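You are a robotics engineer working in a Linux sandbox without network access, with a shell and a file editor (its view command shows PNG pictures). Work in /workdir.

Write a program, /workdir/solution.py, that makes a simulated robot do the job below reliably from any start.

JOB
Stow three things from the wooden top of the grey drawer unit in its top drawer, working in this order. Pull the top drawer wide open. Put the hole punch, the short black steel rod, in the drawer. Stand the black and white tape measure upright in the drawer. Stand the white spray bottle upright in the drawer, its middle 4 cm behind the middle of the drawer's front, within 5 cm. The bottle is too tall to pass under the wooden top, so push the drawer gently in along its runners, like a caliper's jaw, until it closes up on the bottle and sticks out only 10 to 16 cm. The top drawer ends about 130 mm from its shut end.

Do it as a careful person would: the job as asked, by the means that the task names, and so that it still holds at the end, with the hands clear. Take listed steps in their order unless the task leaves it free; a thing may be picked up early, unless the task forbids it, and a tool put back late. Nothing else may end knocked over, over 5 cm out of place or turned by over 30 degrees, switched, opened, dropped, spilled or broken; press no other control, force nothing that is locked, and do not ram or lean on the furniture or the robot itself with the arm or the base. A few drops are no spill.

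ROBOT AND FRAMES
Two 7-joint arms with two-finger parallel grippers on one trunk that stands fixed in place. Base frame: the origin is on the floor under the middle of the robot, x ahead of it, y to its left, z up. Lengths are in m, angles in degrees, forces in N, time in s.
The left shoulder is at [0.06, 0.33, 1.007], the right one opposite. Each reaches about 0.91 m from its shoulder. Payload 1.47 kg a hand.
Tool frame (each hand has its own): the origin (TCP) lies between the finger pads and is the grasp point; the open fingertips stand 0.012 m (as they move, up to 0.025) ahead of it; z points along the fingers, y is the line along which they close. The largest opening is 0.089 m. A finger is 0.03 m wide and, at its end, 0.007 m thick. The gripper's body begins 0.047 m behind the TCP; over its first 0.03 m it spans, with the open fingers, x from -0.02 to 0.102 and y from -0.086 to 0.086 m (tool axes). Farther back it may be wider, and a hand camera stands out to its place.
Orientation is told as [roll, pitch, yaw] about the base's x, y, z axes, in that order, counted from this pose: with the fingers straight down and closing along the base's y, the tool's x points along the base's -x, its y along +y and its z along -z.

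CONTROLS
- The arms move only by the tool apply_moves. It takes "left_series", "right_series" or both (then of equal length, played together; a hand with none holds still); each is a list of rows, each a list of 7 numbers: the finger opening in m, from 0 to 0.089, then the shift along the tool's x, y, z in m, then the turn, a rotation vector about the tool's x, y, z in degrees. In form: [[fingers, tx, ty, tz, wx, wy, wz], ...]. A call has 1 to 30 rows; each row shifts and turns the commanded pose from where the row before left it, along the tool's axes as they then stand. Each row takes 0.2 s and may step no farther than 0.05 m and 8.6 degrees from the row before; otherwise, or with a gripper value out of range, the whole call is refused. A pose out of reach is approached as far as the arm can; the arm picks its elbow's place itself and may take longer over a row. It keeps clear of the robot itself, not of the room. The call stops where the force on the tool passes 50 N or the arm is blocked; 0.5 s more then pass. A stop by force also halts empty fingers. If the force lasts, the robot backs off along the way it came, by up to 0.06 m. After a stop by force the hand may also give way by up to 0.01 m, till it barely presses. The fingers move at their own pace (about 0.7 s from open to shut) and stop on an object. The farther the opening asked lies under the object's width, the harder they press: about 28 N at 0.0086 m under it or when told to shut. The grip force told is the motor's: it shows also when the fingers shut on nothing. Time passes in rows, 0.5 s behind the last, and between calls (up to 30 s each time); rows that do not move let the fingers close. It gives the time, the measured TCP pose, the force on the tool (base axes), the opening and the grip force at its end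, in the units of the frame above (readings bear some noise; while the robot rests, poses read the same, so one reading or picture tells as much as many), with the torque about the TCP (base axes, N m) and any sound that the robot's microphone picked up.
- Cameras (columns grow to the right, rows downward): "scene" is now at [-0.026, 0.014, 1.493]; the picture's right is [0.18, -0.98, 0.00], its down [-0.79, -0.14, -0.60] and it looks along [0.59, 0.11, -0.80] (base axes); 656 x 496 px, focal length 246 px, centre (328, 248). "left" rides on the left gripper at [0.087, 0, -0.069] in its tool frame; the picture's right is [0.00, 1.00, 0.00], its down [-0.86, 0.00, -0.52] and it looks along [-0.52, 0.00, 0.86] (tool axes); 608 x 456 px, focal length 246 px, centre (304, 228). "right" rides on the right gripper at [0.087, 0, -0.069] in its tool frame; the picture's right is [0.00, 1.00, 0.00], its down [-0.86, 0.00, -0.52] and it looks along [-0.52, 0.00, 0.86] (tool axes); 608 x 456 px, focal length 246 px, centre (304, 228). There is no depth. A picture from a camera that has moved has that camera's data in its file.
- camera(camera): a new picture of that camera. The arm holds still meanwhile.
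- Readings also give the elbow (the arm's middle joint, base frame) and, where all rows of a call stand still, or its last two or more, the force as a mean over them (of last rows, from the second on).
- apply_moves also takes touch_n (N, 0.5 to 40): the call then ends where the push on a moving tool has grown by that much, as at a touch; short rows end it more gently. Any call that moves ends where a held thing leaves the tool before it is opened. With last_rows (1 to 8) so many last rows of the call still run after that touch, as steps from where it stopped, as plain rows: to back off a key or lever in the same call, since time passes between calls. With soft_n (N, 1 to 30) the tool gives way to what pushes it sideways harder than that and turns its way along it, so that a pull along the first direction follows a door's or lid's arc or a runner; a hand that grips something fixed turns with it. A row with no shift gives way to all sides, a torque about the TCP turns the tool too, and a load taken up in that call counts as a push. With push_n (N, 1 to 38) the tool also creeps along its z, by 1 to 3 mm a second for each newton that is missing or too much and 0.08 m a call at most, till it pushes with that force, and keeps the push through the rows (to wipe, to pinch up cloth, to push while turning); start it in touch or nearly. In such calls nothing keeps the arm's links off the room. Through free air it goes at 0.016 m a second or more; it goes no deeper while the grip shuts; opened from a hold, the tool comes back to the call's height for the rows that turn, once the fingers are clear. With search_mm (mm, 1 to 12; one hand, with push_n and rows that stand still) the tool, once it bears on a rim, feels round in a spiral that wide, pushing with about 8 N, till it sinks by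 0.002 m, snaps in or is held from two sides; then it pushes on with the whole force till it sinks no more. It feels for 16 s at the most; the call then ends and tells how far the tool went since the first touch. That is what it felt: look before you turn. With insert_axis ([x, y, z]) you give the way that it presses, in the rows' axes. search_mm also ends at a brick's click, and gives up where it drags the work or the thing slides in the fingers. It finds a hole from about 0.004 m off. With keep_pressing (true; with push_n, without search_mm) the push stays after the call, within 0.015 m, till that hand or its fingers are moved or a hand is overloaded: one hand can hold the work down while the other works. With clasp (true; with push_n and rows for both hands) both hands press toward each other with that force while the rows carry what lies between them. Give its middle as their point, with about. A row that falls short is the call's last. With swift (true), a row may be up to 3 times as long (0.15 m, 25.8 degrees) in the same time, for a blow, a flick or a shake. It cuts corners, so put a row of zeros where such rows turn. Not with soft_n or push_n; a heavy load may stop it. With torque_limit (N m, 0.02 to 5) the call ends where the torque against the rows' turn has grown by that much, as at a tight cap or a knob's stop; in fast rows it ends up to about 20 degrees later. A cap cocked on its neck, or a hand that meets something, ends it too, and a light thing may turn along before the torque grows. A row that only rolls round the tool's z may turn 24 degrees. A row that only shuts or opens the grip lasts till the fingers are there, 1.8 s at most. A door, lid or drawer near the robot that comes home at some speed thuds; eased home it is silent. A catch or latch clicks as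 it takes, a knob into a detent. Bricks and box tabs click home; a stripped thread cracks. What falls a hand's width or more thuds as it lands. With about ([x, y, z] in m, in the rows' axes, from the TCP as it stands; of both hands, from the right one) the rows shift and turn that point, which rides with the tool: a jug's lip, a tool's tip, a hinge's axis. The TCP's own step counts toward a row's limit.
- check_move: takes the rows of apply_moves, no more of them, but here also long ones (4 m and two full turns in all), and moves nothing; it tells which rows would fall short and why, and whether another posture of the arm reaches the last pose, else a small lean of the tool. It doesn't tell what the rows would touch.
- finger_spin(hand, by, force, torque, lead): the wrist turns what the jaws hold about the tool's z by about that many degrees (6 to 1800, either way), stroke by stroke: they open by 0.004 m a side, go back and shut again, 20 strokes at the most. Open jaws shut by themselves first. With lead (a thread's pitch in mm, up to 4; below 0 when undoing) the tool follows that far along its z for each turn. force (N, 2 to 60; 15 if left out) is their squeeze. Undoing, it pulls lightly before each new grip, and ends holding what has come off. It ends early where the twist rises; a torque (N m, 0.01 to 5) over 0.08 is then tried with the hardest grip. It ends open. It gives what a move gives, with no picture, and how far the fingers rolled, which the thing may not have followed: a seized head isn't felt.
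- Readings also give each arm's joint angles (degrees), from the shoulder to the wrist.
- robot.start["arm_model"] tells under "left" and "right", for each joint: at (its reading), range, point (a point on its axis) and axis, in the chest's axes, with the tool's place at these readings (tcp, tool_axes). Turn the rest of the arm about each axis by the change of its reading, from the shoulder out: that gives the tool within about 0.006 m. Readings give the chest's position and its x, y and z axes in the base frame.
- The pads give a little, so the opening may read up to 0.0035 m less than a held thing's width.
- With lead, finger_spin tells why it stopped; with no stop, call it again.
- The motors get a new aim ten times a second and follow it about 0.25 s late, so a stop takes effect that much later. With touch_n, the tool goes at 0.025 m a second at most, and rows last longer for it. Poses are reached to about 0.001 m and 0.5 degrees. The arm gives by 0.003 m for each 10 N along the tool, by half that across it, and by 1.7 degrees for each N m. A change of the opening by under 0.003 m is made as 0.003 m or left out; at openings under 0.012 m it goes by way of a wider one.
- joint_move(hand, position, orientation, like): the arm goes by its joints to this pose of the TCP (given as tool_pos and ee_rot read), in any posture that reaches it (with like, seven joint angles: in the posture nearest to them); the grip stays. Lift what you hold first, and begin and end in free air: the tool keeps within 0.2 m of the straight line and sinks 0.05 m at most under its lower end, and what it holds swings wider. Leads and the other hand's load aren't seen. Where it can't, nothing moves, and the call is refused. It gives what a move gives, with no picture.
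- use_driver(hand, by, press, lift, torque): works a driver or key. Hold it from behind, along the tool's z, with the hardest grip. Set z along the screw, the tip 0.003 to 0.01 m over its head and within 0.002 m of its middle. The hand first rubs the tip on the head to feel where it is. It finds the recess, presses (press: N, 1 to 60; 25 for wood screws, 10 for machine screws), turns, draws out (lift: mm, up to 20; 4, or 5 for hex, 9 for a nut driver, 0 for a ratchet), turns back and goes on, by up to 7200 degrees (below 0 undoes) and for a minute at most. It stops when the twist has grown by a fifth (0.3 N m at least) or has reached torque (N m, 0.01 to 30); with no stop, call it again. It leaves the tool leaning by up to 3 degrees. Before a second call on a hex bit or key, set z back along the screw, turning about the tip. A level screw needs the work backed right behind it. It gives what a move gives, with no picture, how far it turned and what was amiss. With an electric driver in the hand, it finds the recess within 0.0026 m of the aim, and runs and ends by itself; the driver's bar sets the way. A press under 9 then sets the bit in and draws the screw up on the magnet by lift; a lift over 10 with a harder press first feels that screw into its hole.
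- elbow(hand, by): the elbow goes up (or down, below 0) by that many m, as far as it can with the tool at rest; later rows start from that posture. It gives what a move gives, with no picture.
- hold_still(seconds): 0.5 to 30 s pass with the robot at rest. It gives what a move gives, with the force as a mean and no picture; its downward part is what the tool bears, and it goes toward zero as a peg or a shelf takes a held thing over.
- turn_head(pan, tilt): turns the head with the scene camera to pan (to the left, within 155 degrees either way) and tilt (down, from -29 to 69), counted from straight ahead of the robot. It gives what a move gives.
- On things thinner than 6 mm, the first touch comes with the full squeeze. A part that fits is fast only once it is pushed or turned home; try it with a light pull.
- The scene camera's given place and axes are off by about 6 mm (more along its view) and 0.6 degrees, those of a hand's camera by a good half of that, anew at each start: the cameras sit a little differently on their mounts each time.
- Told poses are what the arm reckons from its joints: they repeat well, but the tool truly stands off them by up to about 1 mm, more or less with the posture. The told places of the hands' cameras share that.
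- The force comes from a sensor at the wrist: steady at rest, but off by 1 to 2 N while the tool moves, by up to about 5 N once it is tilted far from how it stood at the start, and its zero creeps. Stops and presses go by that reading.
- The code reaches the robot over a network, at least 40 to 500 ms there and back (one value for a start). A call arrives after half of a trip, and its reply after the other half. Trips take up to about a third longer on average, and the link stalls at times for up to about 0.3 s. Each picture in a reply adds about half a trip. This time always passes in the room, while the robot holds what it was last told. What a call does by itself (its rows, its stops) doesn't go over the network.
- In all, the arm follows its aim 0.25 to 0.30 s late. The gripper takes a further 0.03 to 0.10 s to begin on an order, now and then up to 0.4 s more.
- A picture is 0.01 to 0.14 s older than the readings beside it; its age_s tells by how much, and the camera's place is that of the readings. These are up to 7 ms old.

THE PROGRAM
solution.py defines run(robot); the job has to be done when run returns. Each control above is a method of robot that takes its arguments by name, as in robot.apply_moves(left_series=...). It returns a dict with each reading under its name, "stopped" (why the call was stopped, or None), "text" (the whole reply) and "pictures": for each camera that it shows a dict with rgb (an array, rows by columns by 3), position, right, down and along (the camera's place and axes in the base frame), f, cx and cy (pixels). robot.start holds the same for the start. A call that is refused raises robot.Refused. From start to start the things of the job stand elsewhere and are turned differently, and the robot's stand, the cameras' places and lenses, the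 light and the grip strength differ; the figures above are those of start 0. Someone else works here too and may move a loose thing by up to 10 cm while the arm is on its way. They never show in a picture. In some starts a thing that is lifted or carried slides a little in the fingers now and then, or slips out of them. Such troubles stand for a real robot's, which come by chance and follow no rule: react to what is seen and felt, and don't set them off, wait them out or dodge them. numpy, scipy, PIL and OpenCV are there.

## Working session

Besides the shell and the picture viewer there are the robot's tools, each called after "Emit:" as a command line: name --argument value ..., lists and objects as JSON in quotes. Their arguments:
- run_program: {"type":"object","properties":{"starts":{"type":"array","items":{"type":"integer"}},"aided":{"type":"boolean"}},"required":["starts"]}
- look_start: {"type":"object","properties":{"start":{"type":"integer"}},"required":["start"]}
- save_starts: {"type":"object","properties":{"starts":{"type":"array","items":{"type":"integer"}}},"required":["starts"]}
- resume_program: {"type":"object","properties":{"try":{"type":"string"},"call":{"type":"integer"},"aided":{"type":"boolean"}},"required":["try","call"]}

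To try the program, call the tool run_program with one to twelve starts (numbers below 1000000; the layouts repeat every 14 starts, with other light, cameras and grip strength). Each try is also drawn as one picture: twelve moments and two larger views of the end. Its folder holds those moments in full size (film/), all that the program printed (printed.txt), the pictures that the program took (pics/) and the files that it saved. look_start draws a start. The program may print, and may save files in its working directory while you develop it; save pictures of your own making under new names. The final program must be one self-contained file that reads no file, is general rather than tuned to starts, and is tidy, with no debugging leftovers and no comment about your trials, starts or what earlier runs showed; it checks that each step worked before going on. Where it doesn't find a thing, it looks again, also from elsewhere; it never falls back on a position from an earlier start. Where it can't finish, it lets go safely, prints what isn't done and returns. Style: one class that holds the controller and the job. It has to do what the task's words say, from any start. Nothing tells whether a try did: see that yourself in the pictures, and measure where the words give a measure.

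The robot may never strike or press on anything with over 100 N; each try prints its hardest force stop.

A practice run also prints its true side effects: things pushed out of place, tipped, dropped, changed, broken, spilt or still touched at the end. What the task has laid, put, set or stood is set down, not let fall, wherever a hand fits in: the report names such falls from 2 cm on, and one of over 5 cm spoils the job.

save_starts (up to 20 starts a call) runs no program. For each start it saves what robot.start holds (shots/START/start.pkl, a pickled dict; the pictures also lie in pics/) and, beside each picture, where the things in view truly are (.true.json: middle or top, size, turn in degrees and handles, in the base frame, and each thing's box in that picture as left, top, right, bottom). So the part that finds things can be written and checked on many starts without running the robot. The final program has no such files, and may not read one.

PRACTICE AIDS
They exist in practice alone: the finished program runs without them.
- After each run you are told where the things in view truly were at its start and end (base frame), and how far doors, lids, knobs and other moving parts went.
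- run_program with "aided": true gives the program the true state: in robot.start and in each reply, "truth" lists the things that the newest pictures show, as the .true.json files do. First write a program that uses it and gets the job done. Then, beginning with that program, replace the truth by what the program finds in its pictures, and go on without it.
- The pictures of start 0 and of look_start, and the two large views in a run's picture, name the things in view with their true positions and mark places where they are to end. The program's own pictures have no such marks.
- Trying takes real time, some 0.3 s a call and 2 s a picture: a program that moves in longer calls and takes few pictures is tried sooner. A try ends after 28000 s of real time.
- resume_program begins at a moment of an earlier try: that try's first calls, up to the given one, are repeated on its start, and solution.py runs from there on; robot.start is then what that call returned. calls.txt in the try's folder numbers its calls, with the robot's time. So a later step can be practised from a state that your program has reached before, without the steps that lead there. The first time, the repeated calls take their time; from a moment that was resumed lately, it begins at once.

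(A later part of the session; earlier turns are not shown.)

```bash
cd /workdir/dev; cat ../runs/016_start11/log.txt | cut -c1-230 | head -70
```

```text
['stopped', 'text', 't', 'left_tool_pos', 'left_ee_rot', 'left_force', 'left_wrist_torque', 'left_gripper_width', 'left_grip_force', 'left_joint angles', 'left_elbow', 'right_tool_pos', 'right_ee_rot', 'right_force', 'right_wrist_
SURVEY 2 open 0.3450/0.3442 hole @[-0.089, 0.13, -0.135] e[-1, 0, -1] 14° tilt87 up1.0 | tape @[-0.09, -0.128, -0.135] e[0, 0, 0] -0° tilt1 up1.0 | spray lean -75 tilt75 centre e[2, 0, 0] ['spra 122', 'tape 63', 'hole 5'] cpu 4.5
RAISE ('right', [0.0, 0.97, -0.26], (0, 0)) lean -75.0
  352.5 r n30  [-0.1018, 0.1192, 0.0928] F [0.8, 0.0, -0.4] M [0.01, 0.12, -0.01] w 0.0476 q [48, 11, 2, 98, -1, 74, -6] st 0.0 
  354.5 r n6  [-0.0833, 0.2072, 0.05] F [0.9, 0.1, -0.4] M [0.0, 0.13, 0.0] w 0.0476 q [50, 25, 5, 87, -2, 67, -40] st 0.0 
INSPECT 5 spray lean -75 tilt75 centre e[-5, 2, 0] sc 191.3 ag 0.66 mv 14 before [2, 0, 0]
  357.5 r n3  [-0.0879, 0.2086, -0.002] F [0.6, 0.1, -0.3] M [0.0, 0.08, -0.01] w 0.0476 q [50, 27, 5, 92, -2, 60, -36] st 0.0 
INSPECT 8 spray lean -76 tilt75 centre e[-6, 2, -2] sc 197.4 ag 0.65 mv 1 before [-5, 2, 0]
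  360.5 r n2  [-0.0876, 0.2092, -0.0045] F [0.7, 0.0, -0.5] M [0.01, 0.11, 0.0] w 0.0476 q [51, 28, 4, 91, -3, 61, -35] st 0.0 
  363.4 r n10 {'touch_n': 3.0} [-0.0891, 0.2086, -0.0551] F [0.8, -0.3, -1.0] M [0.05, 0.1, 0.0] w 0.0476 q [50, 31, 5, 95, -3, 53, -35] st 0.0 
INSPECT 11 spray lean -76 tilt75 centre e[-11, 0, -2] sc 199.0 ag 0.64 mv 11 before [-6, 2, -2]
  366.7 r n2  [-0.0893, 0.2084, -0.0548] F [1.5, -0.1, -0.6] M [-0.03, 0.07, 0.01] w 0.034 q [51, 31, 5, 95, -4, 54, -35] st 0.0 
  373.3 r n28  [-0.0888, -0.0006, 0.0757] F [1.5, 1.0, -7.4] M [0.01, -0.04, 0.17] w 0.0312 q [15, -7, -5, 147, 88, 71, -138] st 1.1 
LOAD 14 spray@[-0.091, 0.009, -0.116] e[-3, 5, 1] 1° tilt1 up1.0 seen tilt 0.6 sc 194.1 ag 0.48 mv 5 nominal [-3, 3, 6] 1° tilt1 up1.0
  376.1 r n1  [-0.0891, -0.0006, 0.0752] F [1.0, 0.4, -7.7] M [-0.05, 0.04, 0.16] w 0.0312 q [15, -7, -4, 147, 87, 71, -138] st 1.1 
  378.0 r n7 {'touch_n': 2.5} [-0.0888, -0.0004, 0.0579] F [1.4, 0.2, -5.0] M [-0.01, -0.06, 0.1] w 0.0312 q [15, -4, -4, 147, 89, 71, -141] st 1.2 stopped in row 6 (right hand): TOUCH
  379.4 r n2  [-0.0888, -0.0002, 0.0582] F [1.3, 0.5, 0.2] M [0.01, 0.03, 0.12] w 0.0488 q [15, -4, -4, 147, 88, 71, -141] st 1.2 
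  381.8 r n8  [-0.0898, -0.0586, 0.114] F [0.5, 0.3, 0.0] M [0.0, 0.02, 0.07] w 0.0488 q [9, -13, -10, 147, 76, 78, -131] st 0.6 
  389.1 r n30  [-0.1676, -0.3063, 0.3015] F [1.0, 0.4, -0.1] M [-0.03, 0.15, -0.02] w 0.088 q [-74, -53, 29, 110, 24, 110, 16] st 0.0 
  392.3 r n12  [-0.1895, -0.3266, 0.3042] F [0.6, 0.3, -0.1] M [-0.02, 0.07, 0.01] w 0.088 q [-98, -54, 19, 117, 46, 127, 71] st 0.0 
  JM right 395.1 [-2.1, -51.9, -16.6, 123.4, 10.7, 92.7, 122.6] None
SURVEY 17 open 0.3450/0.3442 hole @[-0.087, 0.132, -0.135] e[1, 1, -1] -1° tilt87 up1.0 | tape @[-0.09, -0.128, -0.135] e[0, 0, 0] -0° tilt1 up1.0 | spray@[-0.089, 0.003, -0.135] e[-1, -1, 0] 1° tilt0 up1.0 ['spra 197', 'tape 41',
PLAN spray bottle left z [-0.0, 0.01, -1.0] x [-1.0, -0.02, 0.0] [0.0, 0.0, 0.255] 0.027 cpu 2.1
  410.2 l n30  [-0.1229, 0.1436, 0.2483] F [0.5, -0.3, -0.2] M [0.04, 0.08, 0.01] w 0.0716 q [49, -8, -7, 95, -5, 100, -32] st 0.0 
  414.4 l n15  [-0.0886, 0.0008, 0.2201] F [0.4, 0.1, -0.4] M [0.0, 0.05, 0.01] w 0.0716 q [58, 8, -11, 82, 1, 89, -131] st 0.0 
INSPECT 20 spray@[-0.089, 0.003, -0.135] e[-1, -1, 0] -2° tilt0 up1.0 sc 192.0 ag 0.66 mv 0 before [-1, -1, 0] 1° tilt0 up1.0
  417.5 l n3  [-0.089, 0.0003, 0.1695] F [0.4, -0.3, 0.2] M [0.05, 0.06, 0.01] w 0.0716 q [57, 7, -10, 92, 1, 80, -134] st 0.0 
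INSPECT 23 spray@[-0.087, 0.005, -0.135] e[1, 1, 0] -0° tilt0 up1.0 sc 224.2 ag 0.68 mv 3 before [-1, -1, 0] -2° tilt0 up1.0
  420.2 l n2  [-0.087, 0.0028, 0.1707] F [0.5, -0.5, -0.4] M [0.07, 0.07, 0.0] w 0.0716 q [57, 6, -10, 92, 1, 80, -133] st 0.0 
  423.2 l n11 {'touch_n': 3.0} [-0.0866, 0.0032, 0.1195] F [0.5, -0.1, 0.0] M [0.02, 0.08, 0.0] w 0.0716 q [57, 7, -9, 100, 1, 72, -133] st 0.0 
INSPECT 26 spray@[-0.087, 0.006, -0.135] e[1, 2, 0] -0° tilt0 up1.0 sc 313.2 ag 0.68 mv 1 before [1, 1, 0] -0° tilt0 up1.0
  426.5 l n2  [-0.0865, 0.0033, 0.1198] F [0.7, 0.5, 0.1] M [-0.03, 0.09, 0.0] w 0.024 q [57, 6, -9, 100, 1, 72, -133] st 0.0 
  428.2 l n4  [-0.087, 0.0033, 0.1439] F [0.6, -0.3, -8.3] M [0.04, 0.06, 0.0] w 0.024 q [56, 6, -9, 97, 1, 76, -132] st 0.0 
LOAD 29 spray@[-0.085, 0.005, -0.114] e[4, 1, -3] -0° tilt0 up1.0 seen tilt 0.5 sc 300.3 ag 0.80 mv 4 nominal [2, 1, 0] -0° tilt0 up1.0
  435.1 l n21  [-0.2452, 0.0004, 0.145] F [0.3, -0.4, -8.1] M [0.1, 0.06, 0.0] w 0.024 q [61, -10, 2, 116, 0, 74, -26] st 0.0 
  437.3 l n8 {'touch_n': 2.5} [-0.2445, 0.0006, 0.1198] F [0.4, -0.5, -6.0] M [-0.02, 0.06, 0.01] w 0.024 q [61, -10, 3, 120, 0, 69, -26] st 0.0 stopped in row 7 (left hand): TOUCH
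  438.9 l n2  [-0.2452, -0.0003, 0.1201] F [0.7, -0.1, -0.3] M [0.02, 0.1, 0.01] w 0.0416 q [61, -9, 3, 119, 0, 70, -26] st 0.0 
  441.3 l n8  [-0.2452, 0.0001, 0.2199] F [0.5, -0.6, -0.5] M [0.09, 0.08, 0.0] w 0.0416 q [60, -9, 3, 103, 0, 86, -26] st 0.0 
  448.6 l n30  [-0.1986, 0.3618, 0.2901] F [0.3, -0.2, -0.1] M [0.03, 0.04, -0.02] w 0.088 q [8, -45, -14, 119, 13, 101, 98] st 0.0 
  450.6 l n6  [-0.1896, 0.4338, 0.3041] F [0.4, -0.6, -0.3] M [0.07, 0.03, 0.02] w 0.088 q [-7, -51, -14, 123, 13, 93, 119] st 0.0 
SURVEY 32 open 0.3450/0.3442 hole @[-0.087, 0.132, -0.135] e[1, 1, -1] -1° tilt87 up1.0 | tape @[-0.09, -0.128, -0.135] e[0, 0, 0] -0° tilt1 up1.0 | spray@[-0.243, -0.0, -0.135] e[0, 0, 0] -0° tilt0 up1.0 ['spra 96', 'tape 60', 'h
  463.4 r n30  [-0.3007, 0.1404, 0.1136] F [0.8, 0.0, -0.3] M [-0.01, 0.13, -0.01] w 0.066 q [49, -4, 21, 113, 3, 74, 17] st 0.0 
  465.4 r n6  [-0.3001, 0.1402, 0.043] F [0.5, -0.1, -0.2] M [0.02, 0.07, -0.01] w 0.066 q [51, -4, 21, 126, 1, 57, -18] st 0.0 
  466.6 r n2  [-0.3016, 0.1402, 0.0075] F [0.9, -0.2, -0.4] M [0.02, 0.13, -0.01] w 0.066 q [51, -1, 21, 130, 0, 51, -17] st 0.0 
  469.1 r n9 {'touch_n': 4} [-0.301, 0.14, -0.0367] F [1.2, 0.0, -0.2] M [0.01, 0.19, 0.01] w 0.066 q [51, 2, 21, 133, -1, 44, -16] st 0.0 
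  470.9 r n2  [-0.301, 0.14, -0.0366] F [1.6, -0.1, -0.2] M [0.01, 0.13, -0.11] w 0.03 q [50, 2, 21, 133, -1, 44, -16] st 0.0 
  477.7 r n30  [-0.1272, 0.1402, -0.0364] F [-3.2, -0.2, 1.9] M [-0.16, 0.39, 0.04] w 0.03 q [44, 16, 9, 115, -3, 49, -33] st 0.0 
  478.9 r n2  [-0.115, 0.14, -0.0365] F [-3.6, -0.5, 1.4] M [-0.13, 0.19, -0.09] w 0.03 q [44, 17, 9, 113, -3, 49, -34] st 0.0 
  482.1 r n12 {'touch_n': 9} [-0.0811, 0.14, -0.0365] F [-3.4, -0.4, 1.1] M [0.06, 0.27, -0.03] w 0.03 q [42, 21, 8, 108, -3, 51, -37] st 0.0 
  484.1 r n2  [-0.0811, 0.14, -0.0365] F [1.1, 0.1, -0.2] M [-0.02, 0.17, -0.01] w 0.0548 q [42, 21, 8, 108, -3, 51, -37] st 0.0 
  485.4 r n3  [-0.0786, 0.139, 0.0423] F [0.7, -0.4, -0.7] M [0.06, 0.11, 0.0] w 0.0548 q [41, 15, 9, 102, -2, 62, -38] st 0.0 
  492.8 r n30  [-0.1767, -0.2154, 0.2937] F [1.0, 0.0, -0.7] M [0.04, 0.14, 0.04] w 0.088 q [7, -39, -8, 116, 17, 101, 94] st 0.0 
  494.8 r n6  [-0.1926, -0.3254, 0.3045] F [1.4, 0.2, -0.2] M [-0.01, 0.18, 0.05] w 0.088 q [-10, -50, -13, 123, 15, 94, 117] st 0.0 
SURVEY 35 open 0.1251/0.1246 hole @[0.133, 0.132, -0.135] e[2, 1, -1] -1° tilt87 up1.0 | tape @[0.13, -0.128, -0.135] e[0, 0, 0] -0° tilt1 up1.0 | spray@[-0.023, -0.0, -0.135] e[3, 0, 0] -0° tilt0 up1.0 ['spra 266'] cpu 2.5
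The job is done.
```

View /workdir/runs/016_start11/film.png

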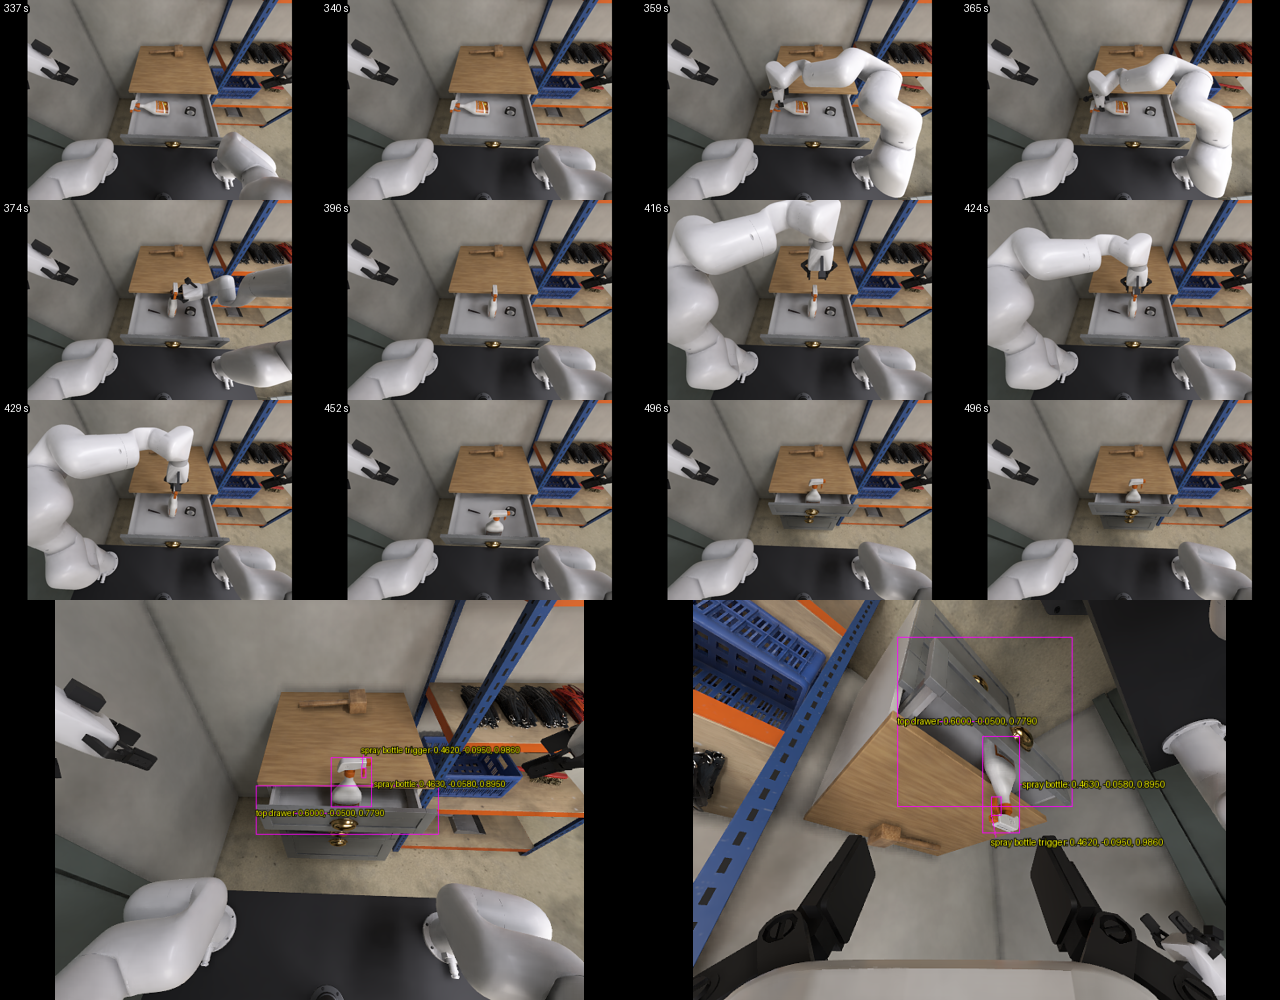

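```bash
cd /workdir/dev; cp stow.py stow_v5.py; cat stow.py aid.py > ../solution.py; cat > sm.sh <<'E'
#!/bin/bash
# summary of runs
for d in $(ls -d ../runs/$1_* | sort -V); do echo "== $d"; grep -E "Trouble|MOVED|BAD|RAISE|Not done|Traceback|Error|heard|None cpu" $d/log.txt | cut -c1-${2:-200} | head -${3:-14}; done
E
chmod +x sm.sh
```

```text
(no output)
```

Emit:
run_program --starts '[14,15,16,17,18,19,20,21,22,23,24,25]' --aided true

```text
start 14: the program ran to its end; ended at 344 s after 185 calls; force stops 0; side effects: none; picture: runs/017_start14/film.png
truly, at the start (base frame, m): top drawer middle [0.775, -0.05, 0.779], slid to 0.0 (shut 0.0, open 0.475); hole punch middle [0.648, -0.053, 0.901], turned 180.0 degrees; tape measure middle [0.794, -0.032, 0.928], turned 16.0 degrees; spray bottle middle [0.674, 0.178, 1.03], turned 98.0 degrees; spray bottle trigger middle [0.68, 0.142, 1.12], turned to -0.0 degrees (shut 0.0, open 20.0)
truly, at the end (base frame, m): top drawer middle [0.65, -0.05, 0.779], slid to 0.1252 (shut 0.0, open 0.475); spray bottle middle [0.513, -0.066, 0.895], turned 90.0 degrees; spray bottle trigger middle [0.512, -0.103, 0.986], turned to -0.0 degrees (shut 0.0, open 20.0)
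truly, parts that move: top drawer slides from 0 (shut) to 475 (open) mm: 0 at the start, 0 to 394 on the way, 125.2 at the end; spray bottle trigger turns from 0 (shut) to 20 (open) degrees: -0 at the start, -0 to -0 on the way, -0 at the end; second drawer slides from 0 (shut) to 475 (open) mm: 0 at the start, 0 to 0 on the way, 0 at the end; third drawer slides from 0 (shut) to 475 (open) mm: 0 at the start, 0 to 0 on the way, 0 at the end
Trouble: the spray bottle is not where it was seen before.
The job is done.

start 15: the program ran to its end; ended at 346 s after 181 calls; force stops 0; side effects: none; picture: runs/017_start15/film.png
truly, at the start (base frame, m): top drawer middle [0.725, -0.05, 0.779], slid to 0.0 (shut 0.0, open 0.475); hole punch middle [0.598, -0.053, 0.901], turned 180.0 degrees; tape measure middle [0.806, -0.082, 0.928], turned -74.0 degrees; spray bottle middle [0.656, 0.121, 1.03], turned -46.0 degrees; spray bottle trigger middle [0.631, 0.147, 1.12], turned to -0.0 degrees (shut 0.0, open 20.0)
truly, at the end (base frame, m): top drawer middle [0.6, -0.05, 0.779], slid to 0.1255 (shut 0.0, open 0.475); spray bottle middle [0.463, -0.048, 0.895], turned -90.0 degrees
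truly, parts that move: top drawer slides from 0 (shut) to 475 (open) mm: 0 at the start, 0 to 345.2 on the way, 125.5 at the end; spray bottle trigger turns from 0 (shut) to 20 (open) degrees: -0 at the start, -0 to -0 on the way, -0 at the end; second drawer slides from 0 (shut) to 475 (open) mm: 0 at the start, 0 to 0 on the way, 0 at the end; third drawer slides from 0 (shut) to 475 (open) mm: 0 at the start, 0 to 0 on the way, 0 at the end
Trouble: the right hand did not arrive: stopped in row 8 (right hand): the held thing left the tool; the commanded pose is now the measured one.
Trouble: the right hand did not arrive: stopped in row 5 (right hand): the held thing left the tool; the commanded pose is now the measured one.
The job is done.

start 16: the program ran to its end; ended at 342 s after 152 calls; force stops 0; side effects: none; picture: runs/017_start16/film.png
truly, at the start (base frame, m): top drawer middle [0.775, 0.0, 0.779], slid to 0.0 (shut 0.0, open 0.475); hole punch middle [0.648, -0.003, 0.901], turned 180.0 degrees; tape measure middle [0.792, -0.072, 0.928], turned 158.0 degrees; spray bottle middle [0.716, 0.136, 1.03], turned -93.0 degrees; spray bottle trigger middle [0.718, 0.173, 1.12], turned to -0.0 degrees (shut 0.0, open 20.0)
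truly, at the end (base frame, m): top drawer middle [0.652, 0.0, 0.779], slid to 0.1233 (shut 0.0, open 0.475); spray bottle middle [0.512, -0.005, 0.895], turned 85.0 degrees
truly, parts that move: top drawer slides from 0 (shut) to 475 (open) mm: 0 at the start, 0 to 394.3 on the way, 123.3 at the end; spray bottle trigger turns from 0 (shut) to 20 (open) degrees: -0 at the start, -0 to -0 on the way, -0 at the end; second drawer slides from 0 (shut) to 475 (open) mm: 0 at the start, 0 to 0 on the way, 0 at the end; third drawer slides from 0 (shut) to 475 (open) mm: 0 at the start, 0 to 0 on the way, 0 at the end
The job is done.

start 17: the program ran to its end; ended at 559 s after 330 calls; force stops 0; side effects: none; picture: runs/017_start17/film.png
truly, at the start (base frame, m): top drawer middle [0.725, -0.05, 0.779], slid to 0.0 (shut 0.0, open 0.475); hole punch middle [0.598, -0.053, 0.901], turned 180.0 degrees; tape measure middle [0.819, -0.09, 0.928], turned 170.0 degrees; spray bottle middle [0.638, 0.154, 1.03], turned -84.0 degrees; spray bottle trigger middle [0.634, 0.191, 1.12], turned to -0.0 degrees (shut 0.0, open 20.0)
truly, at the end (base frame, m): top drawer middle [0.381, -0.05, 0.779], slid to 0.3439 (shut 0.0, open 0.475); hole punch middle [0.398, 0.075, 0.767], turned -180.0 degrees; top drawer inside top [0.447, -0.05, 0.76], turned -90.0 degrees; tape measure middle [0.401, -0.185, 0.794], turned 120.0 degrees; spray bottle middle [0.281, -0.056, 0.895], turned -90.0 degrees; spray bottle trigger middle [0.281, -0.019, 0.986], turned to -0.0 degrees (shut 0.0, open 20.0)
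truly, parts that move: top drawer slides from 0 (shut) to 475 (open) mm: 0 at the start, 0 to 344 on the way, 343.9 at the end; spray bottle trigger turns from 0 (shut) to 20 (open) degrees: -0 at the start, -0 to -0 on the way, -0 at the end; second drawer slides from 0 (shut) to 475 (open) mm: 0 at the start, 0 to 0 on the way, 0 at the end; third drawer slides from 0 (shut) to 475 (open) mm: 0 at the start, 0 to 0 on the way, 0 at the end
Trouble: the right hand did not arrive: stopped in row 5 (right hand): the held thing left the tool; the commanded pose is now the measured one.
Trouble: the right hand did not arrive: stopped in row 18 (right hand): the held thing left the tool; the commanded pose is now the measured one.
Trouble: the right hand did not arrive: stopped in row 1 (right hand): the held thing left the tool; the commanded pose is now the measured one.
Trouble: the spray bottle is not where it was seen before.
Trouble: the spray bottle is not where it was seen before.
Trouble: the spray bottle is not where it was seen before.
Trouble: the spray bottle is not where it was seen before.
Trouble: the spray bottle is not where it was seen before.
Trouble: the spray bottle is not where it was seen before.
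Trouble: the spray bottle is not where it was seen before.
Trouble: the spray bottle is not where it was seen before.
Not done: stow the spray bottle; push the drawer up to the bottle.

start 18: the program ran to its end; ended at 617 s after 293 calls; force stops 0; side effects: none; picture: runs/017_start18/film.png
truly, at the start (base frame, m): top drawer middle [0.775, 0.0, 0.779], slid to 0.0 (shut 0.0, open 0.475); hole punch middle [0.648, -0.003, 0.901], turned 180.0 degrees; tape measure middle [0.838, 0.003, 0.928], turned -134.0 degrees; spray bottle middle [0.66, 0.21, 1.03], turned 38.0 degrees; spray bottle trigger middle [0.631, 0.187, 1.12], turned to -0.0 degrees (shut 0.0, open 20.0)
truly, at the end (base frame, m): top drawer middle [0.38, 0.0, 0.779], slid to 0.3948 (shut 0.0, open 0.475); hole punch middle [0.45, -0.13, 0.766], turned 177.0 degrees; top drawer inside top [0.446, 0.0, 0.76], turned -90.0 degrees; tape measure middle [0.456, 0.138, 0.794], turned 180.0 degrees; spray bottle middle [0.275, 0.01, 0.895], turned -87.0 degrees; spray bottle trigger middle [0.273, 0.046, 0.986], turned to -0.0 degrees (shut 0.0, open 20.0)
truly, parts that move: top drawer slides from 0 (shut) to 475 (open) mm: 0 at the start, 0 to 394.8 on the way, 394.8 at the end; spray bottle trigger turns from 0 (shut) to 20 (open) degrees: -0 at the start, -0 to -0 on the way, -0 at the end; second drawer slides from 0 (shut) to 475 (open) mm: 0 at the start, 0 to 0 on the way, 0 at the end; third drawer slides from 0 (shut) to 475 (open) mm: 0 at the start, 0 to 0 on the way, 0 at the end
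Trouble: the spray bottle is not where it was seen before.
Trouble: the spray bottle is not where it was seen before.
Trouble: the spray bottle is not where it was seen before.
Trouble: the spray bottle is not where it was seen before.
Trouble: the spray bottle is not where it was seen before.
Trouble: the spray bottle is not where it was seen before.
Trouble: the spray bottle is not where it was seen before.
Trouble: the spray bottle is not where it was seen before.
Trouble: the spray bottle is not where it was seen before.
Not done: stow the spray bottle; push the drawer up to the bottle.

start 19: the program ran to its end; ended at 342 s after 164 calls; force stops 0; side effects: none; picture: runs/017_start19/film.png
truly, at the start (base frame, m): top drawer middle [0.725, -0.05, 0.779], slid to 0.0 (shut 0.0, open 0.475); hole punch middle [0.598, -0.053, 0.901], turned 180.0 degrees; tape measure middle [0.739, -0.131, 0.928], turned 1.0 degrees; spray bottle middle [0.634, 0.177, 1.03], turned 66.0 degrees; spray bottle trigger middle [0.619, 0.144, 1.12], turned to -0.0 degrees (shut 0.0, open 20.0)
truly, at the end (base frame, m): top drawer middle [0.601, -0.05, 0.779], slid to 0.1237 (shut 0.0, open 0.475); spray bottle middle [0.463, -0.05, 0.895], turned 90.0 degrees; spray bottle trigger middle [0.462, -0.086, 0.986], turned to -0.0 degrees (shut 0.0, open 20.0)
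truly, parts that move: top drawer slides from 0 (shut) to 475 (open) mm: 0 at the start, 0 to 345.8 on the way, 123.7 at the end; spray bottle trigger turns from 0 (shut) to 20 (open) degrees: -0 at the start, -0 to -0 on the way, -0 at the end; second drawer slides from 0 (shut) to 475 (open) mm: 0 at the start, 0 to 0 on the way, 0 at the end; third drawer slides from 0 (shut) to 475 (open) mm: 0 at the start, 0 to 0 on the way, 0 at the end
Trouble: the left hand did not arrive: stopped in row 30 (left hand): the held thing left the tool; the commanded pose is now the measured one.
The job is done.

start 20: the program ran to its end; ended at 321 s after 171 calls; force stops 1, the hardest at 54 N; side effects: none; picture: runs/017_start20/film.png
truly, at the start (base frame, m): top drawer middle [0.775, -0.05, 0.779], slid to 0.0 (shut 0.0, open 0.475); hole punch middle [0.648, -0.053, 0.901], turned 180.0 degrees; tape measure middle [0.77, -0.068, 0.928], turned 19.0 degrees; spray bottle middle [0.677, 0.182, 1.03], turned 158.0 degrees; spray bottle trigger middle [0.711, 0.168, 1.12], turned to -0.0 degrees (shut 0.0, open 20.0)
truly, at the end (base frame, m): top drawer middle [0.651, -0.05, 0.779], slid to 0.124 (shut 0.0, open 0.475); spray bottle middle [0.513, -0.052, 0.895], turned 90.0 degrees; spray bottle trigger middle [0.512, -0.088, 0.986], turned to -0.0 degrees (shut 0.0, open 20.0)
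truly, parts that move: top drawer slides from 0 (shut) to 475 (open) mm: 0 at the start, 0 to 394.3 on the way, 124 at the end; spray bottle trigger turns from 0 (shut) to 20 (open) degrees: -0 at the start, -0 to -0 on the way, -0 at the end; second drawer slides from 0 (shut) to 475 (open) mm: 0 at the start, 0 to 0 on the way, 0 at the end; third drawer slides from 0 (shut) to 475 (open) mm: 0 at the start, 0 to 0 on the way, 0 at the end
Trouble: the left hand did not arrive: stopped in row 5 (left hand): the force on the tool passed its limit at 54 N (the readings are from after the stop); the commanded pose is now the measured one.
The job is done.

start 21: the program ran to its end; ended at 254 s after 135 calls; force stops 0; side effects: none; picture: runs/017_start21/film.png
truly, at the start (base frame, m): top drawer middle [0.775, -0.05, 0.779], slid to 0.0 (shut 0.0, open 0.475); hole punch middle [0.648, -0.053, 0.901], turned 180.0 degrees; tape measure middle [0.728, 0.033, 0.928], turned -18.0 degrees; spray bottle middle [0.699, 0.209, 1.03], turned 126.0 degrees; spray bottle trigger middle [0.72, 0.179, 1.12], turned to -0.0 degrees (shut 0.0, open 20.0)
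truly, at the end (base frame, m): top drawer middle [0.651, -0.05, 0.779], slid to 0.1245 (shut 0.0, open 0.475); spray bottle middle [0.513, -0.054, 0.895], turned 90.0 degrees; spray bottle trigger middle [0.512, -0.09, 0.986], turned to -0.0 degrees (shut 0.0, open 20.0)
truly, parts that move: top drawer slides from 0 (shut) to 475 (open) mm: 0 at the start, 0 to 394.8 on the way, 124.5 at the end; spray bottle trigger turns from 0 (shut) to 20 (open) degrees: -0 at the start, -0 to -0 on the way, -0 at the end; second drawer slides from 0 (shut) to 475 (open) mm: 0 at the start, 0 to 0 on the way, 0 at the end; third drawer slides from 0 (shut) to 475 (open) mm: 0 at the start, 0 to 0 on the way, 0 at the end
The job is done.

start 22: the program ran to its end; ended at 326 s after 139 calls; force stops 0; side effects: none; picture: runs/017_start22/film.png
truly, at the start (base frame, m): top drawer middle [0.775, -0.1, 0.779], slid to 0.0 (shut 0.0, open 0.475); hole punch middle [0.648, -0.103, 0.901], turned 180.0 degrees; tape measure middle [0.68, -0.246, 0.928], turned 107.0 degrees; spray bottle middle [0.737, -0.039, 1.03], turned 97.0 degrees; spray bottle trigger middle [0.741, -0.075, 1.12], turned to -0.0 degrees (shut 0.0, open 20.0)
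truly, at the end (base frame, m): top drawer middle [0.649, -0.1, 0.779], slid to 0.1259 (shut 0.0, open 0.475); spray bottle middle [0.513, -0.102, 0.895], turned 91.0 degrees; spray bottle trigger middle [0.513, -0.138, 0.986], turned to -0.0 degrees (shut 0.0, open 20.0)
truly, parts that move: top drawer slides from 0 (shut) to 475 (open) mm: 0 at the start, 0 to 394.5 on the way, 125.9 at the end; spray bottle trigger turns from 0 (shut) to 20 (open) degrees: -0 at the start, -0 to -0 on the way, -0 at the end; second drawer slides from 0 (shut) to 475 (open) mm: 0 at the start, 0 to 0 on the way, 0 at the end; third drawer slides from 0 (shut) to 475 (open) mm: 0 at the start, 0 to 0 on the way, 0 at the end
The job is done.

start 23: the program ran to its end; ended at 537 s after 259 calls; force stops 0; side effects: none; picture: runs/017_start23/film.png
truly, at the start (base frame, m): top drawer middle [0.775, 0.0, 0.779], slid to 0.0 (shut 0.0, open 0.475); hole punch middle [0.648, -0.003, 0.901], turned 180.0 degrees; tape measure middle [0.69, -0.151, 0.928], turned 123.0 degrees; spray bottle middle [0.742, 0.247, 1.03], turned 42.0 degrees; spray bottle trigger middle [0.715, 0.223, 1.12], turned to -0.0 degrees (shut 0.0, open 20.0)
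truly, at the end (base frame, m): top drawer middle [0.381, 0.0, 0.779], slid to 0.394 (shut 0.0, open 0.475); hole punch middle [0.45, 0.121, 0.766], turned 177.0 degrees; top drawer inside top [0.447, 0.0, 0.76], turned -90.0 degrees; tape measure middle [0.451, -0.135, 0.794], turned 120.0 degrees; spray bottle middle [0.244, -0.004, 0.895], turned -110.0 degrees; spray bottle trigger middle [0.257, 0.03, 0.986], turned to -0.0 degrees (shut 0.0, open 20.0)
truly, parts that move: top drawer slides from 0 (shut) to 475 (open) mm: 0 at the start, 0 to 394 on the way, 394 at the end; spray bottle trigger turns from 0 (shut) to 20 (open) degrees: -0 at the start, -0 to -0 on the way, -0 at the end; second drawer slides from 0 (shut) to 475 (open) mm: 0 at the start, 0 to 0 on the way, 0 at the end; third drawer slides from 0 (shut) to 475 (open) mm: 0 at the start, 0 to 0 on the way, 0 at the end
Trouble: the spray bottle is not where it was seen before.
Trouble: the spray bottle is not where it was seen before.
Trouble: the spray bottle is not where it was seen before.
Trouble: the spray bottle is not where it was seen before.
Trouble: the spray bottle is not where it was seen before.
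Trouble: the spray bottle is not where it was seen before.
Trouble: the spray bottle is not where it was seen before.
Trouble: the spray bottle is not where it was seen before.
Trouble: the spray bottle is not where it was seen before.
Not done: stow the spray bottle; push the drawer up to the bottle.

start 24: the program ran to its end; ended at 386 s after 226 calls; force stops 0; side effects: none; picture: runs/017_start24/film.png
truly, at the start (base frame, m): top drawer middle [0.775, -0.05, 0.779], slid to 0.0 (shut 0.0, open 0.475); hole punch middle [0.648, -0.053, 0.901], turned 180.0 degrees; tape measure middle [0.754, -0.073, 0.928], turned -89.0 degrees; spray bottle middle [0.709, 0.07, 1.03], turned -108.0 degrees; spray bottle trigger middle [0.72, 0.105, 1.12], turned to -0.0 degrees (shut 0.0, open 20.0)
truly, at the end (base frame, m): top drawer middle [0.651, -0.05, 0.779], slid to 0.1245 (shut 0.0, open 0.475); tape measure middle [0.62, 0.076, 0.794], turned -60.0 degrees; spray bottle middle [0.513, -0.047, 0.895], turned -90.0 degrees
truly, parts that move: top drawer slides from 0 (shut) to 475 (open) mm: 0 at the start, 0 to 394.2 on the way, 124.5 at the end; spray bottle trigger turns from 0 (shut) to 20 (open) degrees: -0 at the start, -0 to -0 on the way, -0 at the end; second drawer slides from 0 (shut) to 475 (open) mm: 0 at the start, 0 to 0 on the way, 0 at the end; third drawer slides from 0 (shut) to 475 (open) mm: 0 at the start, 0 to 0 on the way, 0 at the end
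Trouble: the right hand did not arrive: stopped in row 5 (right hand): the held thing left the tool; the commanded pose is now the measured one.
Trouble: the right hand did not arrive: stopped in row 4 (right hand): the held thing left the tool; the commanded pose is now the measured one.
The job is done.

start 25: the program ran to its end; ended at 324 s after 176 calls; force stops 0; side effects: none; picture: runs/017_start25/film.png
truly, at the start (base frame, m): top drawer middle [0.725, -0.05, 0.779], slid to 0.0 (shut 0.0, open 0.475); hole punch middle [0.598, -0.053, 0.901], turned 180.0 degrees; tape measure middle [0.803, 0.131, 0.928], turned 70.0 degrees; spray bottle middle [0.601, 0.061, 1.03], turned 12.0 degrees; spray bottle trigger middle [0.565, 0.054, 1.12], turned to -0.0 degrees (shut 0.0, open 20.0)
truly, at the end (base frame, m): top drawer middle [0.599, -0.05, 0.779], slid to 0.1266 (shut 0.0, open 0.475); spray bottle middle [0.462, -0.048, 0.895], turned 90.0 degrees; spray bottle trigger middle [0.462, -0.084, 0.986], turned to -0.0 degrees (shut 0.0, open 20.0)
truly, parts that move: top drawer slides from 0 (shut) to 475 (open) mm: 0 at the start, 0 to 344.7 on the way, 126.6 at the end; spray bottle trigger turns from 0 (shut) to 20 (open) degrees: -0 at the start, -0 to -0 on the way, -0 at the end; second drawer slides from 0 (shut) to 475 (open) mm: 0 at the start, 0 to 0 on the way, 0 at the end; third drawer slides from 0 (shut) to 475 (open) mm: 0 at the start, 0 to 0 on the way, 0 at the end
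The job is done.
```

```bash
cd /workdir/dev; for k in 17 18 23; do echo "== $k"; grep -v "^  *[0-9]" ../runs/017_start$k/log.txt | grep -v CHECK | grep -E "spray|Trouble|MOVED" | cut -c1-330 | sed -E 's/hole @[^|]*\| tape @[^|]*\|//' | tail -n +4 | head -24; done
```

```text
== 17
SURVEY 14 open 0.3447/0.344  spray@[0.149, 0.199, 0.0] e[1, -5, 0] -5° tilt0 up1.0 ['spra 422', 'tape 69', 'hole 19'] cpu 5.5
SURVEY 20 open 0.3447/0.344  spray@[0.149, 0.199, 0.0] e[1, -5, 0] -5° tilt0 up1.0 ['spra 421', 'tape 70', 'hole 23'] cpu 5.0
Trouble: the right hand did not arrive: stopped in row 18 (right hand): the held thing left the tool; the commanded pose is now the measured one.
Trouble: the right hand did not arrive: stopped in row 1 (right hand): the held thing left the tool; the commanded pose is now the measured one.
SURVEY 26 open 0.3447/0.344  spray@[0.149, 0.199, 0.0] e[1, -5, 0] -5° tilt0 up1.0 ['spra 420', 'tape 46', 'hole 24'] cpu 4.9
SURVEY 32 open 0.3447/0.344  spray@[0.149, 0.199, 0.0] e[1, -5, 0] -5° tilt0 up1.0 ['spra 420', 'tape 51', 'hole 23'] cpu 4.7
PLAN spray bottle left z [0.18, -0.47, -0.87] x [0.31, -0.81, 0.5] [-0.007, -0.003, 0.259] 0.027 cpu 1.3
INSPECT 35 spray@[0.148, 0.2, 0.0] e[0, -4, 0] -4° tilt0 up1.0 sc 350.8 ag 0.70 mv 1 before [1, -5, 0] -5° tilt0 up1.0
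INSPECT 38 spray@[0.149, 0.2, 0.0] e[1, -4, 0] -2° tilt0 up1.0 sc 367.7 ag 0.70 mv 1 before [0, -4, 0] -4° tilt0 up1.0
INSPECT 41 spray@[0.151, 0.2, 0.0] e[3, -4, 0] -1° tilt0 up1.0 sc 325.6 ag 0.72 mv 2 before [1, -4, 0] -2° tilt0 up1.0
MOVED 259.3 spray bottle (0.638, 0.154, 1.03, -84.0, 0) -> (0.635, 0.154, 1.03, -66.0, 0)
LOAD 44 spray@[0.147, 0.201, 0.023] e[1, -3, -1] -20° tilt0 up1.0 BAD seen tilt 0.6 sc 274.0 ag 0.68 mv 2 nominal [1, -4, 1] -20° tilt0 up1.0 BAD
SURVEY 47 open 0.3447/0.344  spray@[-0.246, 0.004, -0.135] e[0, 0, 0] 4° tilt0 up1.0 ['spra 119', 'tape 48', 'hole 23'] cpu 4.6
PLAN spray bottle left z [0.0, 0.0, -1.0] x [0.41, -0.91, 0.0] [0.0, 0.0, 0.255] 0.027 cpu 2.3
INSPECT 50 spray@[-0.246, 0.006, -0.135] e[0, 2, 0] 0° tilt0 up1.0 sc 58.2 ag 0.51 mv 2 before [0, 0, 0] 4° tilt0 up1.0
INSPECT 53 spray@[-0.246, 0.008, -0.135] e[0, 4, 0] 2° tilt0 up1.0 sc 52.9 ag 0.46 mv 2 before [0, 2, 0] 0° tilt0 up1.0
INSPECT 56 spray@[-0.246, 0.008, -0.135] e[0, 4, 0] 3° tilt0 up1.0 sc 28.4 ag 0.19 mv 0 before [0, 4, 0] 2° tilt0 up1.0
Trouble: the spray bottle is not where it was seen before.
SURVEY 59 open 0.3447/0.344  spray@[-0.246, 0.008, -0.135] e[0, 4, 0] 2° tilt0 up1.0 ['spra 116', 'tape 48', 'hole 23'] cpu 4.1
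PLAN spray bottle left z [0.0, 0.0, -1.0] x [0.37, -0.93, 0.0] [0.0, 0.0, 0.255] 0.027 cpu 2.1
INSPECT 62 spray@[-0.245, 0.007, -0.135] e[1, 3, 0] 3° tilt0 up1.0 sc 61.0 ag 0.50 mv 1 before [0, 4, 0] 2° tilt0 up1.0
INSPECT 65 spray@[-0.245, 0.007, -0.135] e[1, 3, 0] 3° tilt0 up1.0 sc 50.0 ag 0.46 mv 0 before [1, 3, 0] 3° tilt0 up1.0
INSPECT 68 spray@[-0.245, 0.005, -0.135] e[1, 1, 0] 4° tilt0 up1.0 sc 28.4 ag 0.20 mv 2 before [1, 3, 0] 3° tilt0 up1.0
Trouble: the spray bottle is not where it was seen before.
== 18
SURVEY 20 open 0.3956/0.3948  spray@[0.12, 0.214, 0.0] e[-3, 8, 0] 4° tilt0 up1.0 ['spra 438', 'tape 51', 'hole 24'] cpu 5.0
PLAN spray bottle left z [0.37, 0.34, -0.87] x [0.64, 0.59, 0.5] [-0.007, 0.0, 0.259] 0.027 cpu 1.5
INSPECT 23 spray@[0.122, 0.212, 0.0] e[-1, 6, 0] 4° tilt0 up1.0 sc 323.0 ag 0.72 mv 3 before [-3, 8, 0] 4° tilt0 up1.0
INSPECT 26 spray@[0.122, 0.212, 0.0] e[-1, 6, 0] 4° tilt0 up1.0 sc 352.7 ag 0.70 mv 0 before [-1, 6, 0] 4° tilt0 up1.0
INSPECT 29 spray@[0.124, 0.21, 0.0] e[1, 4, 0] 2° tilt0 up1.0 sc 327.0 ag 0.74 mv 3 before [-1, 6, 0] 4° tilt0 up1.0
LOAD 32 spray@[0.123, 0.214, 0.023] e[2, 4, -1] 0° tilt0 up1.0 seen tilt 0.9 sc 211.1 ag 0.77 mv 2 nominal [1, 2, 0] 0° tilt0 up1.0
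MOVED 258.4 spray bottle (0.261, 0.009, 0.897, -89.0, 7) -> (0.265, 0.01, 0.896, -88.0, 4)
MOVED 260.8 spray bottle (0.265, 0.01, 0.896, -88.0, 4) -> (0.272, 0.01, 0.895, -87.0, 1)
SURVEY 35 open 0.3956/0.3948  spray@[-0.264, 0.004, -0.135] e[1, 4, 0] -1° tilt0 up1.0 ['spra 108', 'tape 48', 'hole 24'] cpu 4.4
PLAN spray bottle left z [0.0, 0.0, -1.0] x [0.03, -1.0, 0.0] [0.0, 0.0, 0.255] 0.027 cpu 2.2
INSPECT 38 spray@[-0.264, 0.002, -0.135] e[1, 2, 0] 2° tilt0 up1.0 sc 39.5 ag 0.46 mv 2 before [1, 4, 0] -1° tilt0 up1.0
INSPECT 41 spray@[-0.264, 0.0, -0.135] e[1, 0, 0] 2° tilt0 up1.0 sc 19.3 ag 0.28 mv 2 before [1, 2, 0] 2° tilt0 up1.0
Trouble: the spray bottle is not where it was seen before.
SURVEY 44 open 0.3956/0.3948  spray@[-0.264, 0.002, -0.135] e[1, 2, 0] 2° tilt0 up1.0 ['spra 106', 'tape 47', 'hole 23'] cpu 4.2
PLAN spray bottle left z [0.0, 0.0, -1.0] x [0.09, -1.0, 0.0] [0.0, 0.0, 0.255] 0.027 cpu 2.2
INSPECT 47 spray@[-0.264, 0.002, -0.135] e[1, 2, 0] 2° tilt0 up1.0 sc 39.0 ag 0.45 mv 0 before [1, 2, 0] 2° tilt0 up1.0
INSPECT 50 spray@[-0.265, 0.0, -0.135] e[0, 0, 0] 0° tilt0 up1.0 sc 18.7 ag 0.28 mv 2 before [1, 2, 0] 2° tilt0 up1.0
Trouble: the spray bottle is not where it was seen before.
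SURVEY 53 open 0.3956/0.3948  spray@[-0.264, 0.002, -0.135] e[1, 2, 0] 2° tilt0 up1.0 ['spra 107', 'tape 48', 'hole 24'] cpu 4.4
PLAN spray bottle left z [0.0, 0.0, -1.0] x [0.09, -1.0, 0.0] [0.0, 0.0, 0.255] 0.027 cpu 2.1
INSPECT 56 spray@[-0.264, 0.002, -0.135] e[1, 2, 0] 2° tilt0 up1.0 sc 38.9 ag 0.44 mv 0 before [1, 2, 0] 2° tilt0 up1.0
INSPECT 59 spray@[-0.264, 0.0, -0.135] e[1, 0, 0] 2° tilt0 up1.0 sc 18.9 ag 0.28 mv 2 before [1, 2, 0] 2° tilt0 up1.0
Trouble: the spray bottle is not where it was seen before.
SURVEY 62 open 0.3956/0.3948  spray@[-0.264, 0.002, -0.135] e[1, 2, 0] 2° tilt0 up1.0 ['spra 107', 'tape 47', 'hole 24'] cpu 4.1
== 23
SURVEY 20 open 0.3948/0.394  spray@[0.206, 0.253, 0.0] e[1, 0, 0] 3° tilt0 up1.0 ['spra 298', 'tape 52', 'hole 27'] cpu 4.9
PLAN spray bottle left z [0.58, 0.27, -0.77] x [0.69, 0.32, 0.64] [-0.009, 0.003, 0.259] 0.027 cpu 1.0
INSPECT 23 spray@[0.206, 0.251, 0.0] e[1, -2, 0] 2° tilt0 up1.0 sc 315.4 ag 0.79 mv 2 before [1, 0, 0] 3° tilt0 up1.0
INSPECT 26 spray@[0.205, 0.251, 0.0] e[0, -2, 0] 2° tilt0 up1.0 sc 340.4 ag 0.76 mv 1 before [1, -2, 0] 2° tilt0 up1.0
INSPECT 29 spray@[0.206, 0.251, 0.0] e[1, -2, 0] 0° tilt0 up1.0 sc 283.9 ag 0.70 mv 1 before [0, -2, 0] 2° tilt0 up1.0
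MOVED 216.7 spray bottle (0.742, 0.247, 1.03, 42.0, 0) -> (0.745, 0.247, 1.03, 23.0, 0)
LOAD 32 spray@[0.198, 0.247, 0.024] e[-11, -5, 1] 20° tilt0 up1.0 BAD seen tilt 1.7 sc 161.8 ag 0.68 mv 7 nominal [-5, -2, 1] 20° tilt0 up1.0 BAD
SURVEY 35 open 0.3948/0.394  spray@[-0.298, -0.009, -0.135] e[-1, -5, 0] -4° tilt0 up1.0 ['spra 120', 'tape 51', 'hole 24'] cpu 4.4
PLAN spray bottle left z [0.0, 0.0, -1.0] x [-0.41, -0.91, 0.0] [0.0, 0.0, 0.255] 0.027 cpu 2.2
INSPECT 38 spray@[-0.301, 0.0, -0.135] e[-4, 4, 0] 0° tilt0 up1.0 sc 21.5 ag 0.39 mv 9 before [-1, -5, 0] -4° tilt0 up1.0
Trouble: the spray bottle is not where it was seen before.
SURVEY 41 open 0.3948/0.394  spray@[-0.298, -0.009, -0.135] e[-1, -5, 0] -4° tilt0 up1.0 ['spra 120', 'tape 48', 'hole 24'] cpu 4.8
PLAN spray bottle left z [0.0, 0.0, -1.0] x [-0.41, -0.91, 0.0] [0.0, 0.0, 0.255] 0.027 cpu 2.1
INSPECT 44 spray@[-0.302, 0.001, -0.135] e[-5, 5, 0] -1° tilt0 up1.0 sc 19.2 ag 0.35 mv 11 before [-1, -5, 0] -4° tilt0 up1.0
Trouble: the spray bottle is not where it was seen before.
SURVEY 47 open 0.3948/0.394  spray@[-0.298, -0.009, -0.135] e[-1, -5, 0] -4° tilt0 up1.0 ['spra 114', 'tape 49', 'hole 23'] cpu 4.6
PLAN spray bottle left z [0.0, 0.0, -1.0] x [-0.41, -0.91, 0.0] [0.0, 0.0, 0.255] 0.027 cpu 2.2
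INSPECT 50 spray@[-0.302, 0.001, -0.135] e[-5, 5, 0] -1° tilt0 up1.0 sc 19.2 ag 0.33 mv 11 before [-1, -5, 0] -4° tilt0 up1.0
Trouble: the spray bottle is not where it was seen before.
SURVEY 53 open 0.3948/0.394  spray@[-0.298, -0.009, -0.135] e[-1, -5, 0] -4° tilt0 up1.0 ['spra 115', 'tape 48', 'hole 23'] cpu 4.9
PLAN spray bottle left z [0.0, 0.0, -1.0] x [-0.41, -0.91, 0.0] [0.0, 0.0, 0.255] 0.027 cpu 2.2
INSPECT 56 spray@[-0.301, 0.001, -0.135] e[-4, 5, 0] -1° tilt0 up1.0 sc 20.1 ag 0.38 mv 10 before [-1, -5, 0] -4° tilt0 up1.0
Trouble: the spray bottle is not where it was seen before.
SURVEY 59 open 0.3948/0.394  spray@[-0.298, -0.009, -0.135] e[-1, -5, 0] -4° tilt0 up1.0 ['spra 114', 'tape 49', 'hole 23'] cpu 4.6
```

```bash
cd /workdir/dev; grep -B12 -A6 "Trouble" ../runs/017_start20/log.txt | cut -c1-250
```

```text
  193.6 l n27  [0.0838, 0.2533, 0.346] F [-1.0, -0.7, 0.7] M [0.13, -0.08, 0.08] w 0.072 q [22, 1, -12, 81, 6, 67, -11] st 0.0 
INSPECT 23 spray@[0.137, 0.232, 0.0] e[3, -1, 0] 1° tilt0 up1.0 sc 382.5 ag 0.85 mv 0 before [3, -1, 0] 1° tilt0 up1.0
  195.8 l n3  [0.1061, 0.2429, 0.3027] F [-1.4, -1.0, 1.2] M [0.17, -0.11, 0.12] w 0.072 q [22, 3, -11, 86, 6, 60, -12] st 0.0 
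INSPECT 26 spray@[0.136, 0.232, 0.0] e[2, -1, 0] 1° tilt0 up1.0 sc 416.9 ag 0.84 mv 1 before [3, -1, 0] 1° tilt0 up1.0
  197.9 l n2  [0.106, 0.2439, 0.3029] F [-0.9, -0.9, 0.8] M [0.14, -0.06, 0.1] w 0.072 q [22, 3, -12, 86, 7, 60, -12] st 0.0 
  200.7 l n11 {'touch_n': 3.0} [0.1295, 0.2345, 0.2583] F [-0.9, -1.0, 0.7] M [0.17, -0.07, 0.11] w 0.072 q [22, 7, -11, 89, 8, 54, -13] st 0.0 
INSPECT 29 spray@[0.137, 0.232, 0.0] e[3, -1, 0] -1° tilt0 up1.0 sc 450.0 ag 0.80 mv 1 before [2, -1, 0] 1° tilt0 up1.0
  203.3 l n2  [0.1295, 0.2349, 0.2584] F [-1.3, -0.4, 0.8] M [0.08, -0.09, 0.12] w 0.024 q [22, 7, -11, 89, 8, 54, -13] st 0.0 
  204.9 l n4  [0.1292, 0.2351, 0.2825] F [-0.6, -0.8, -7.0] M [0.14, 0.01, 0.08] w 0.024 q [22, 8, -11, 84, 8, 58, -13] st 0.0 
LOAD 32 spray@[0.141, 0.231, 0.021] e[7, -3, -3] 0° tilt0 up1.0 seen tilt 0.8 sc 364.8 ag 0.80 mv 7 nominal [1, 0, -1] 0° tilt0 up1.0
  210.4 l n18  [-0.0698, 0.0064, 0.2849] F [-0.8, 0.5, 1.0] M [0.08, -0.05, 0.1] w 0.0256 q [29, 2, 3, 88, 25, 73, -61] st 0.0 
  212.0 l n6  [-0.0715, 0.0058, 0.2708] F [0.4, 0.5, -0.8] M [-0.02, -0.23, 0.04] w 0.0243 q [28, -1, 4, 95, 26, 67, -63] st 0.0 stopped in row 5 (left hand): the force on the tool passed its limit at 54 N (the readings are from 
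Trouble: the left hand did not arrive: stopped in row 5 (left hand): the force on the tool passed its limit at 54 N (the readings are from after the stop); the commanded pose is now the measured one.
  213.7 l n5  [-0.0728, 0.0042, 0.1809] F [-0.9, -0.4, -0.6] M [0.11, -0.05, 0.08] w 0.024 q [29, -1, 5, 109, 30, 54, -70] st 0.0 
  216.2 l n15 {'touch_n': 2.5} [-0.0709, 0.0052, 0.1504] F [-0.5, 0.0, 1.1] M [0.01, -0.09, 0.06] w 0.024 q [29, 0, 5, 113, 32, 50, -73] st 0.0 stopped in row 10 (left hand): TOUCH
  217.5 l n2  [-0.0717, 0.0057, 0.1505] F [-0.3, -0.6, 1.2] M [0.12, -0.15, 0.08] w 0.0419 q [29, 0, 5, 113, 31, 50, -72] st 0.0 
MOVED 217.5 spray bottle (0.475, -0.045, 0.897, 90.0, 5) -> (0.479, -0.035, 0.895, 88.0, 0)
  220.0 l n8  [-0.0742, 0.0375, 0.242] F [-0.6, -0.2, 0.8] M [0.09, -0.08, 0.06] w 0.0416 q [26, -5, 3, 103, 28, 64, -69] st 0.0 
  227.0 l n30  [-0.2125, 0.3647, 0.2933] F [-0.1, -0.1, 0.6] M [0.06, -0.02, 0.01] w 0.088 q [-16, -35, 1, 113, 19, 104, 86] st 0.0 
```

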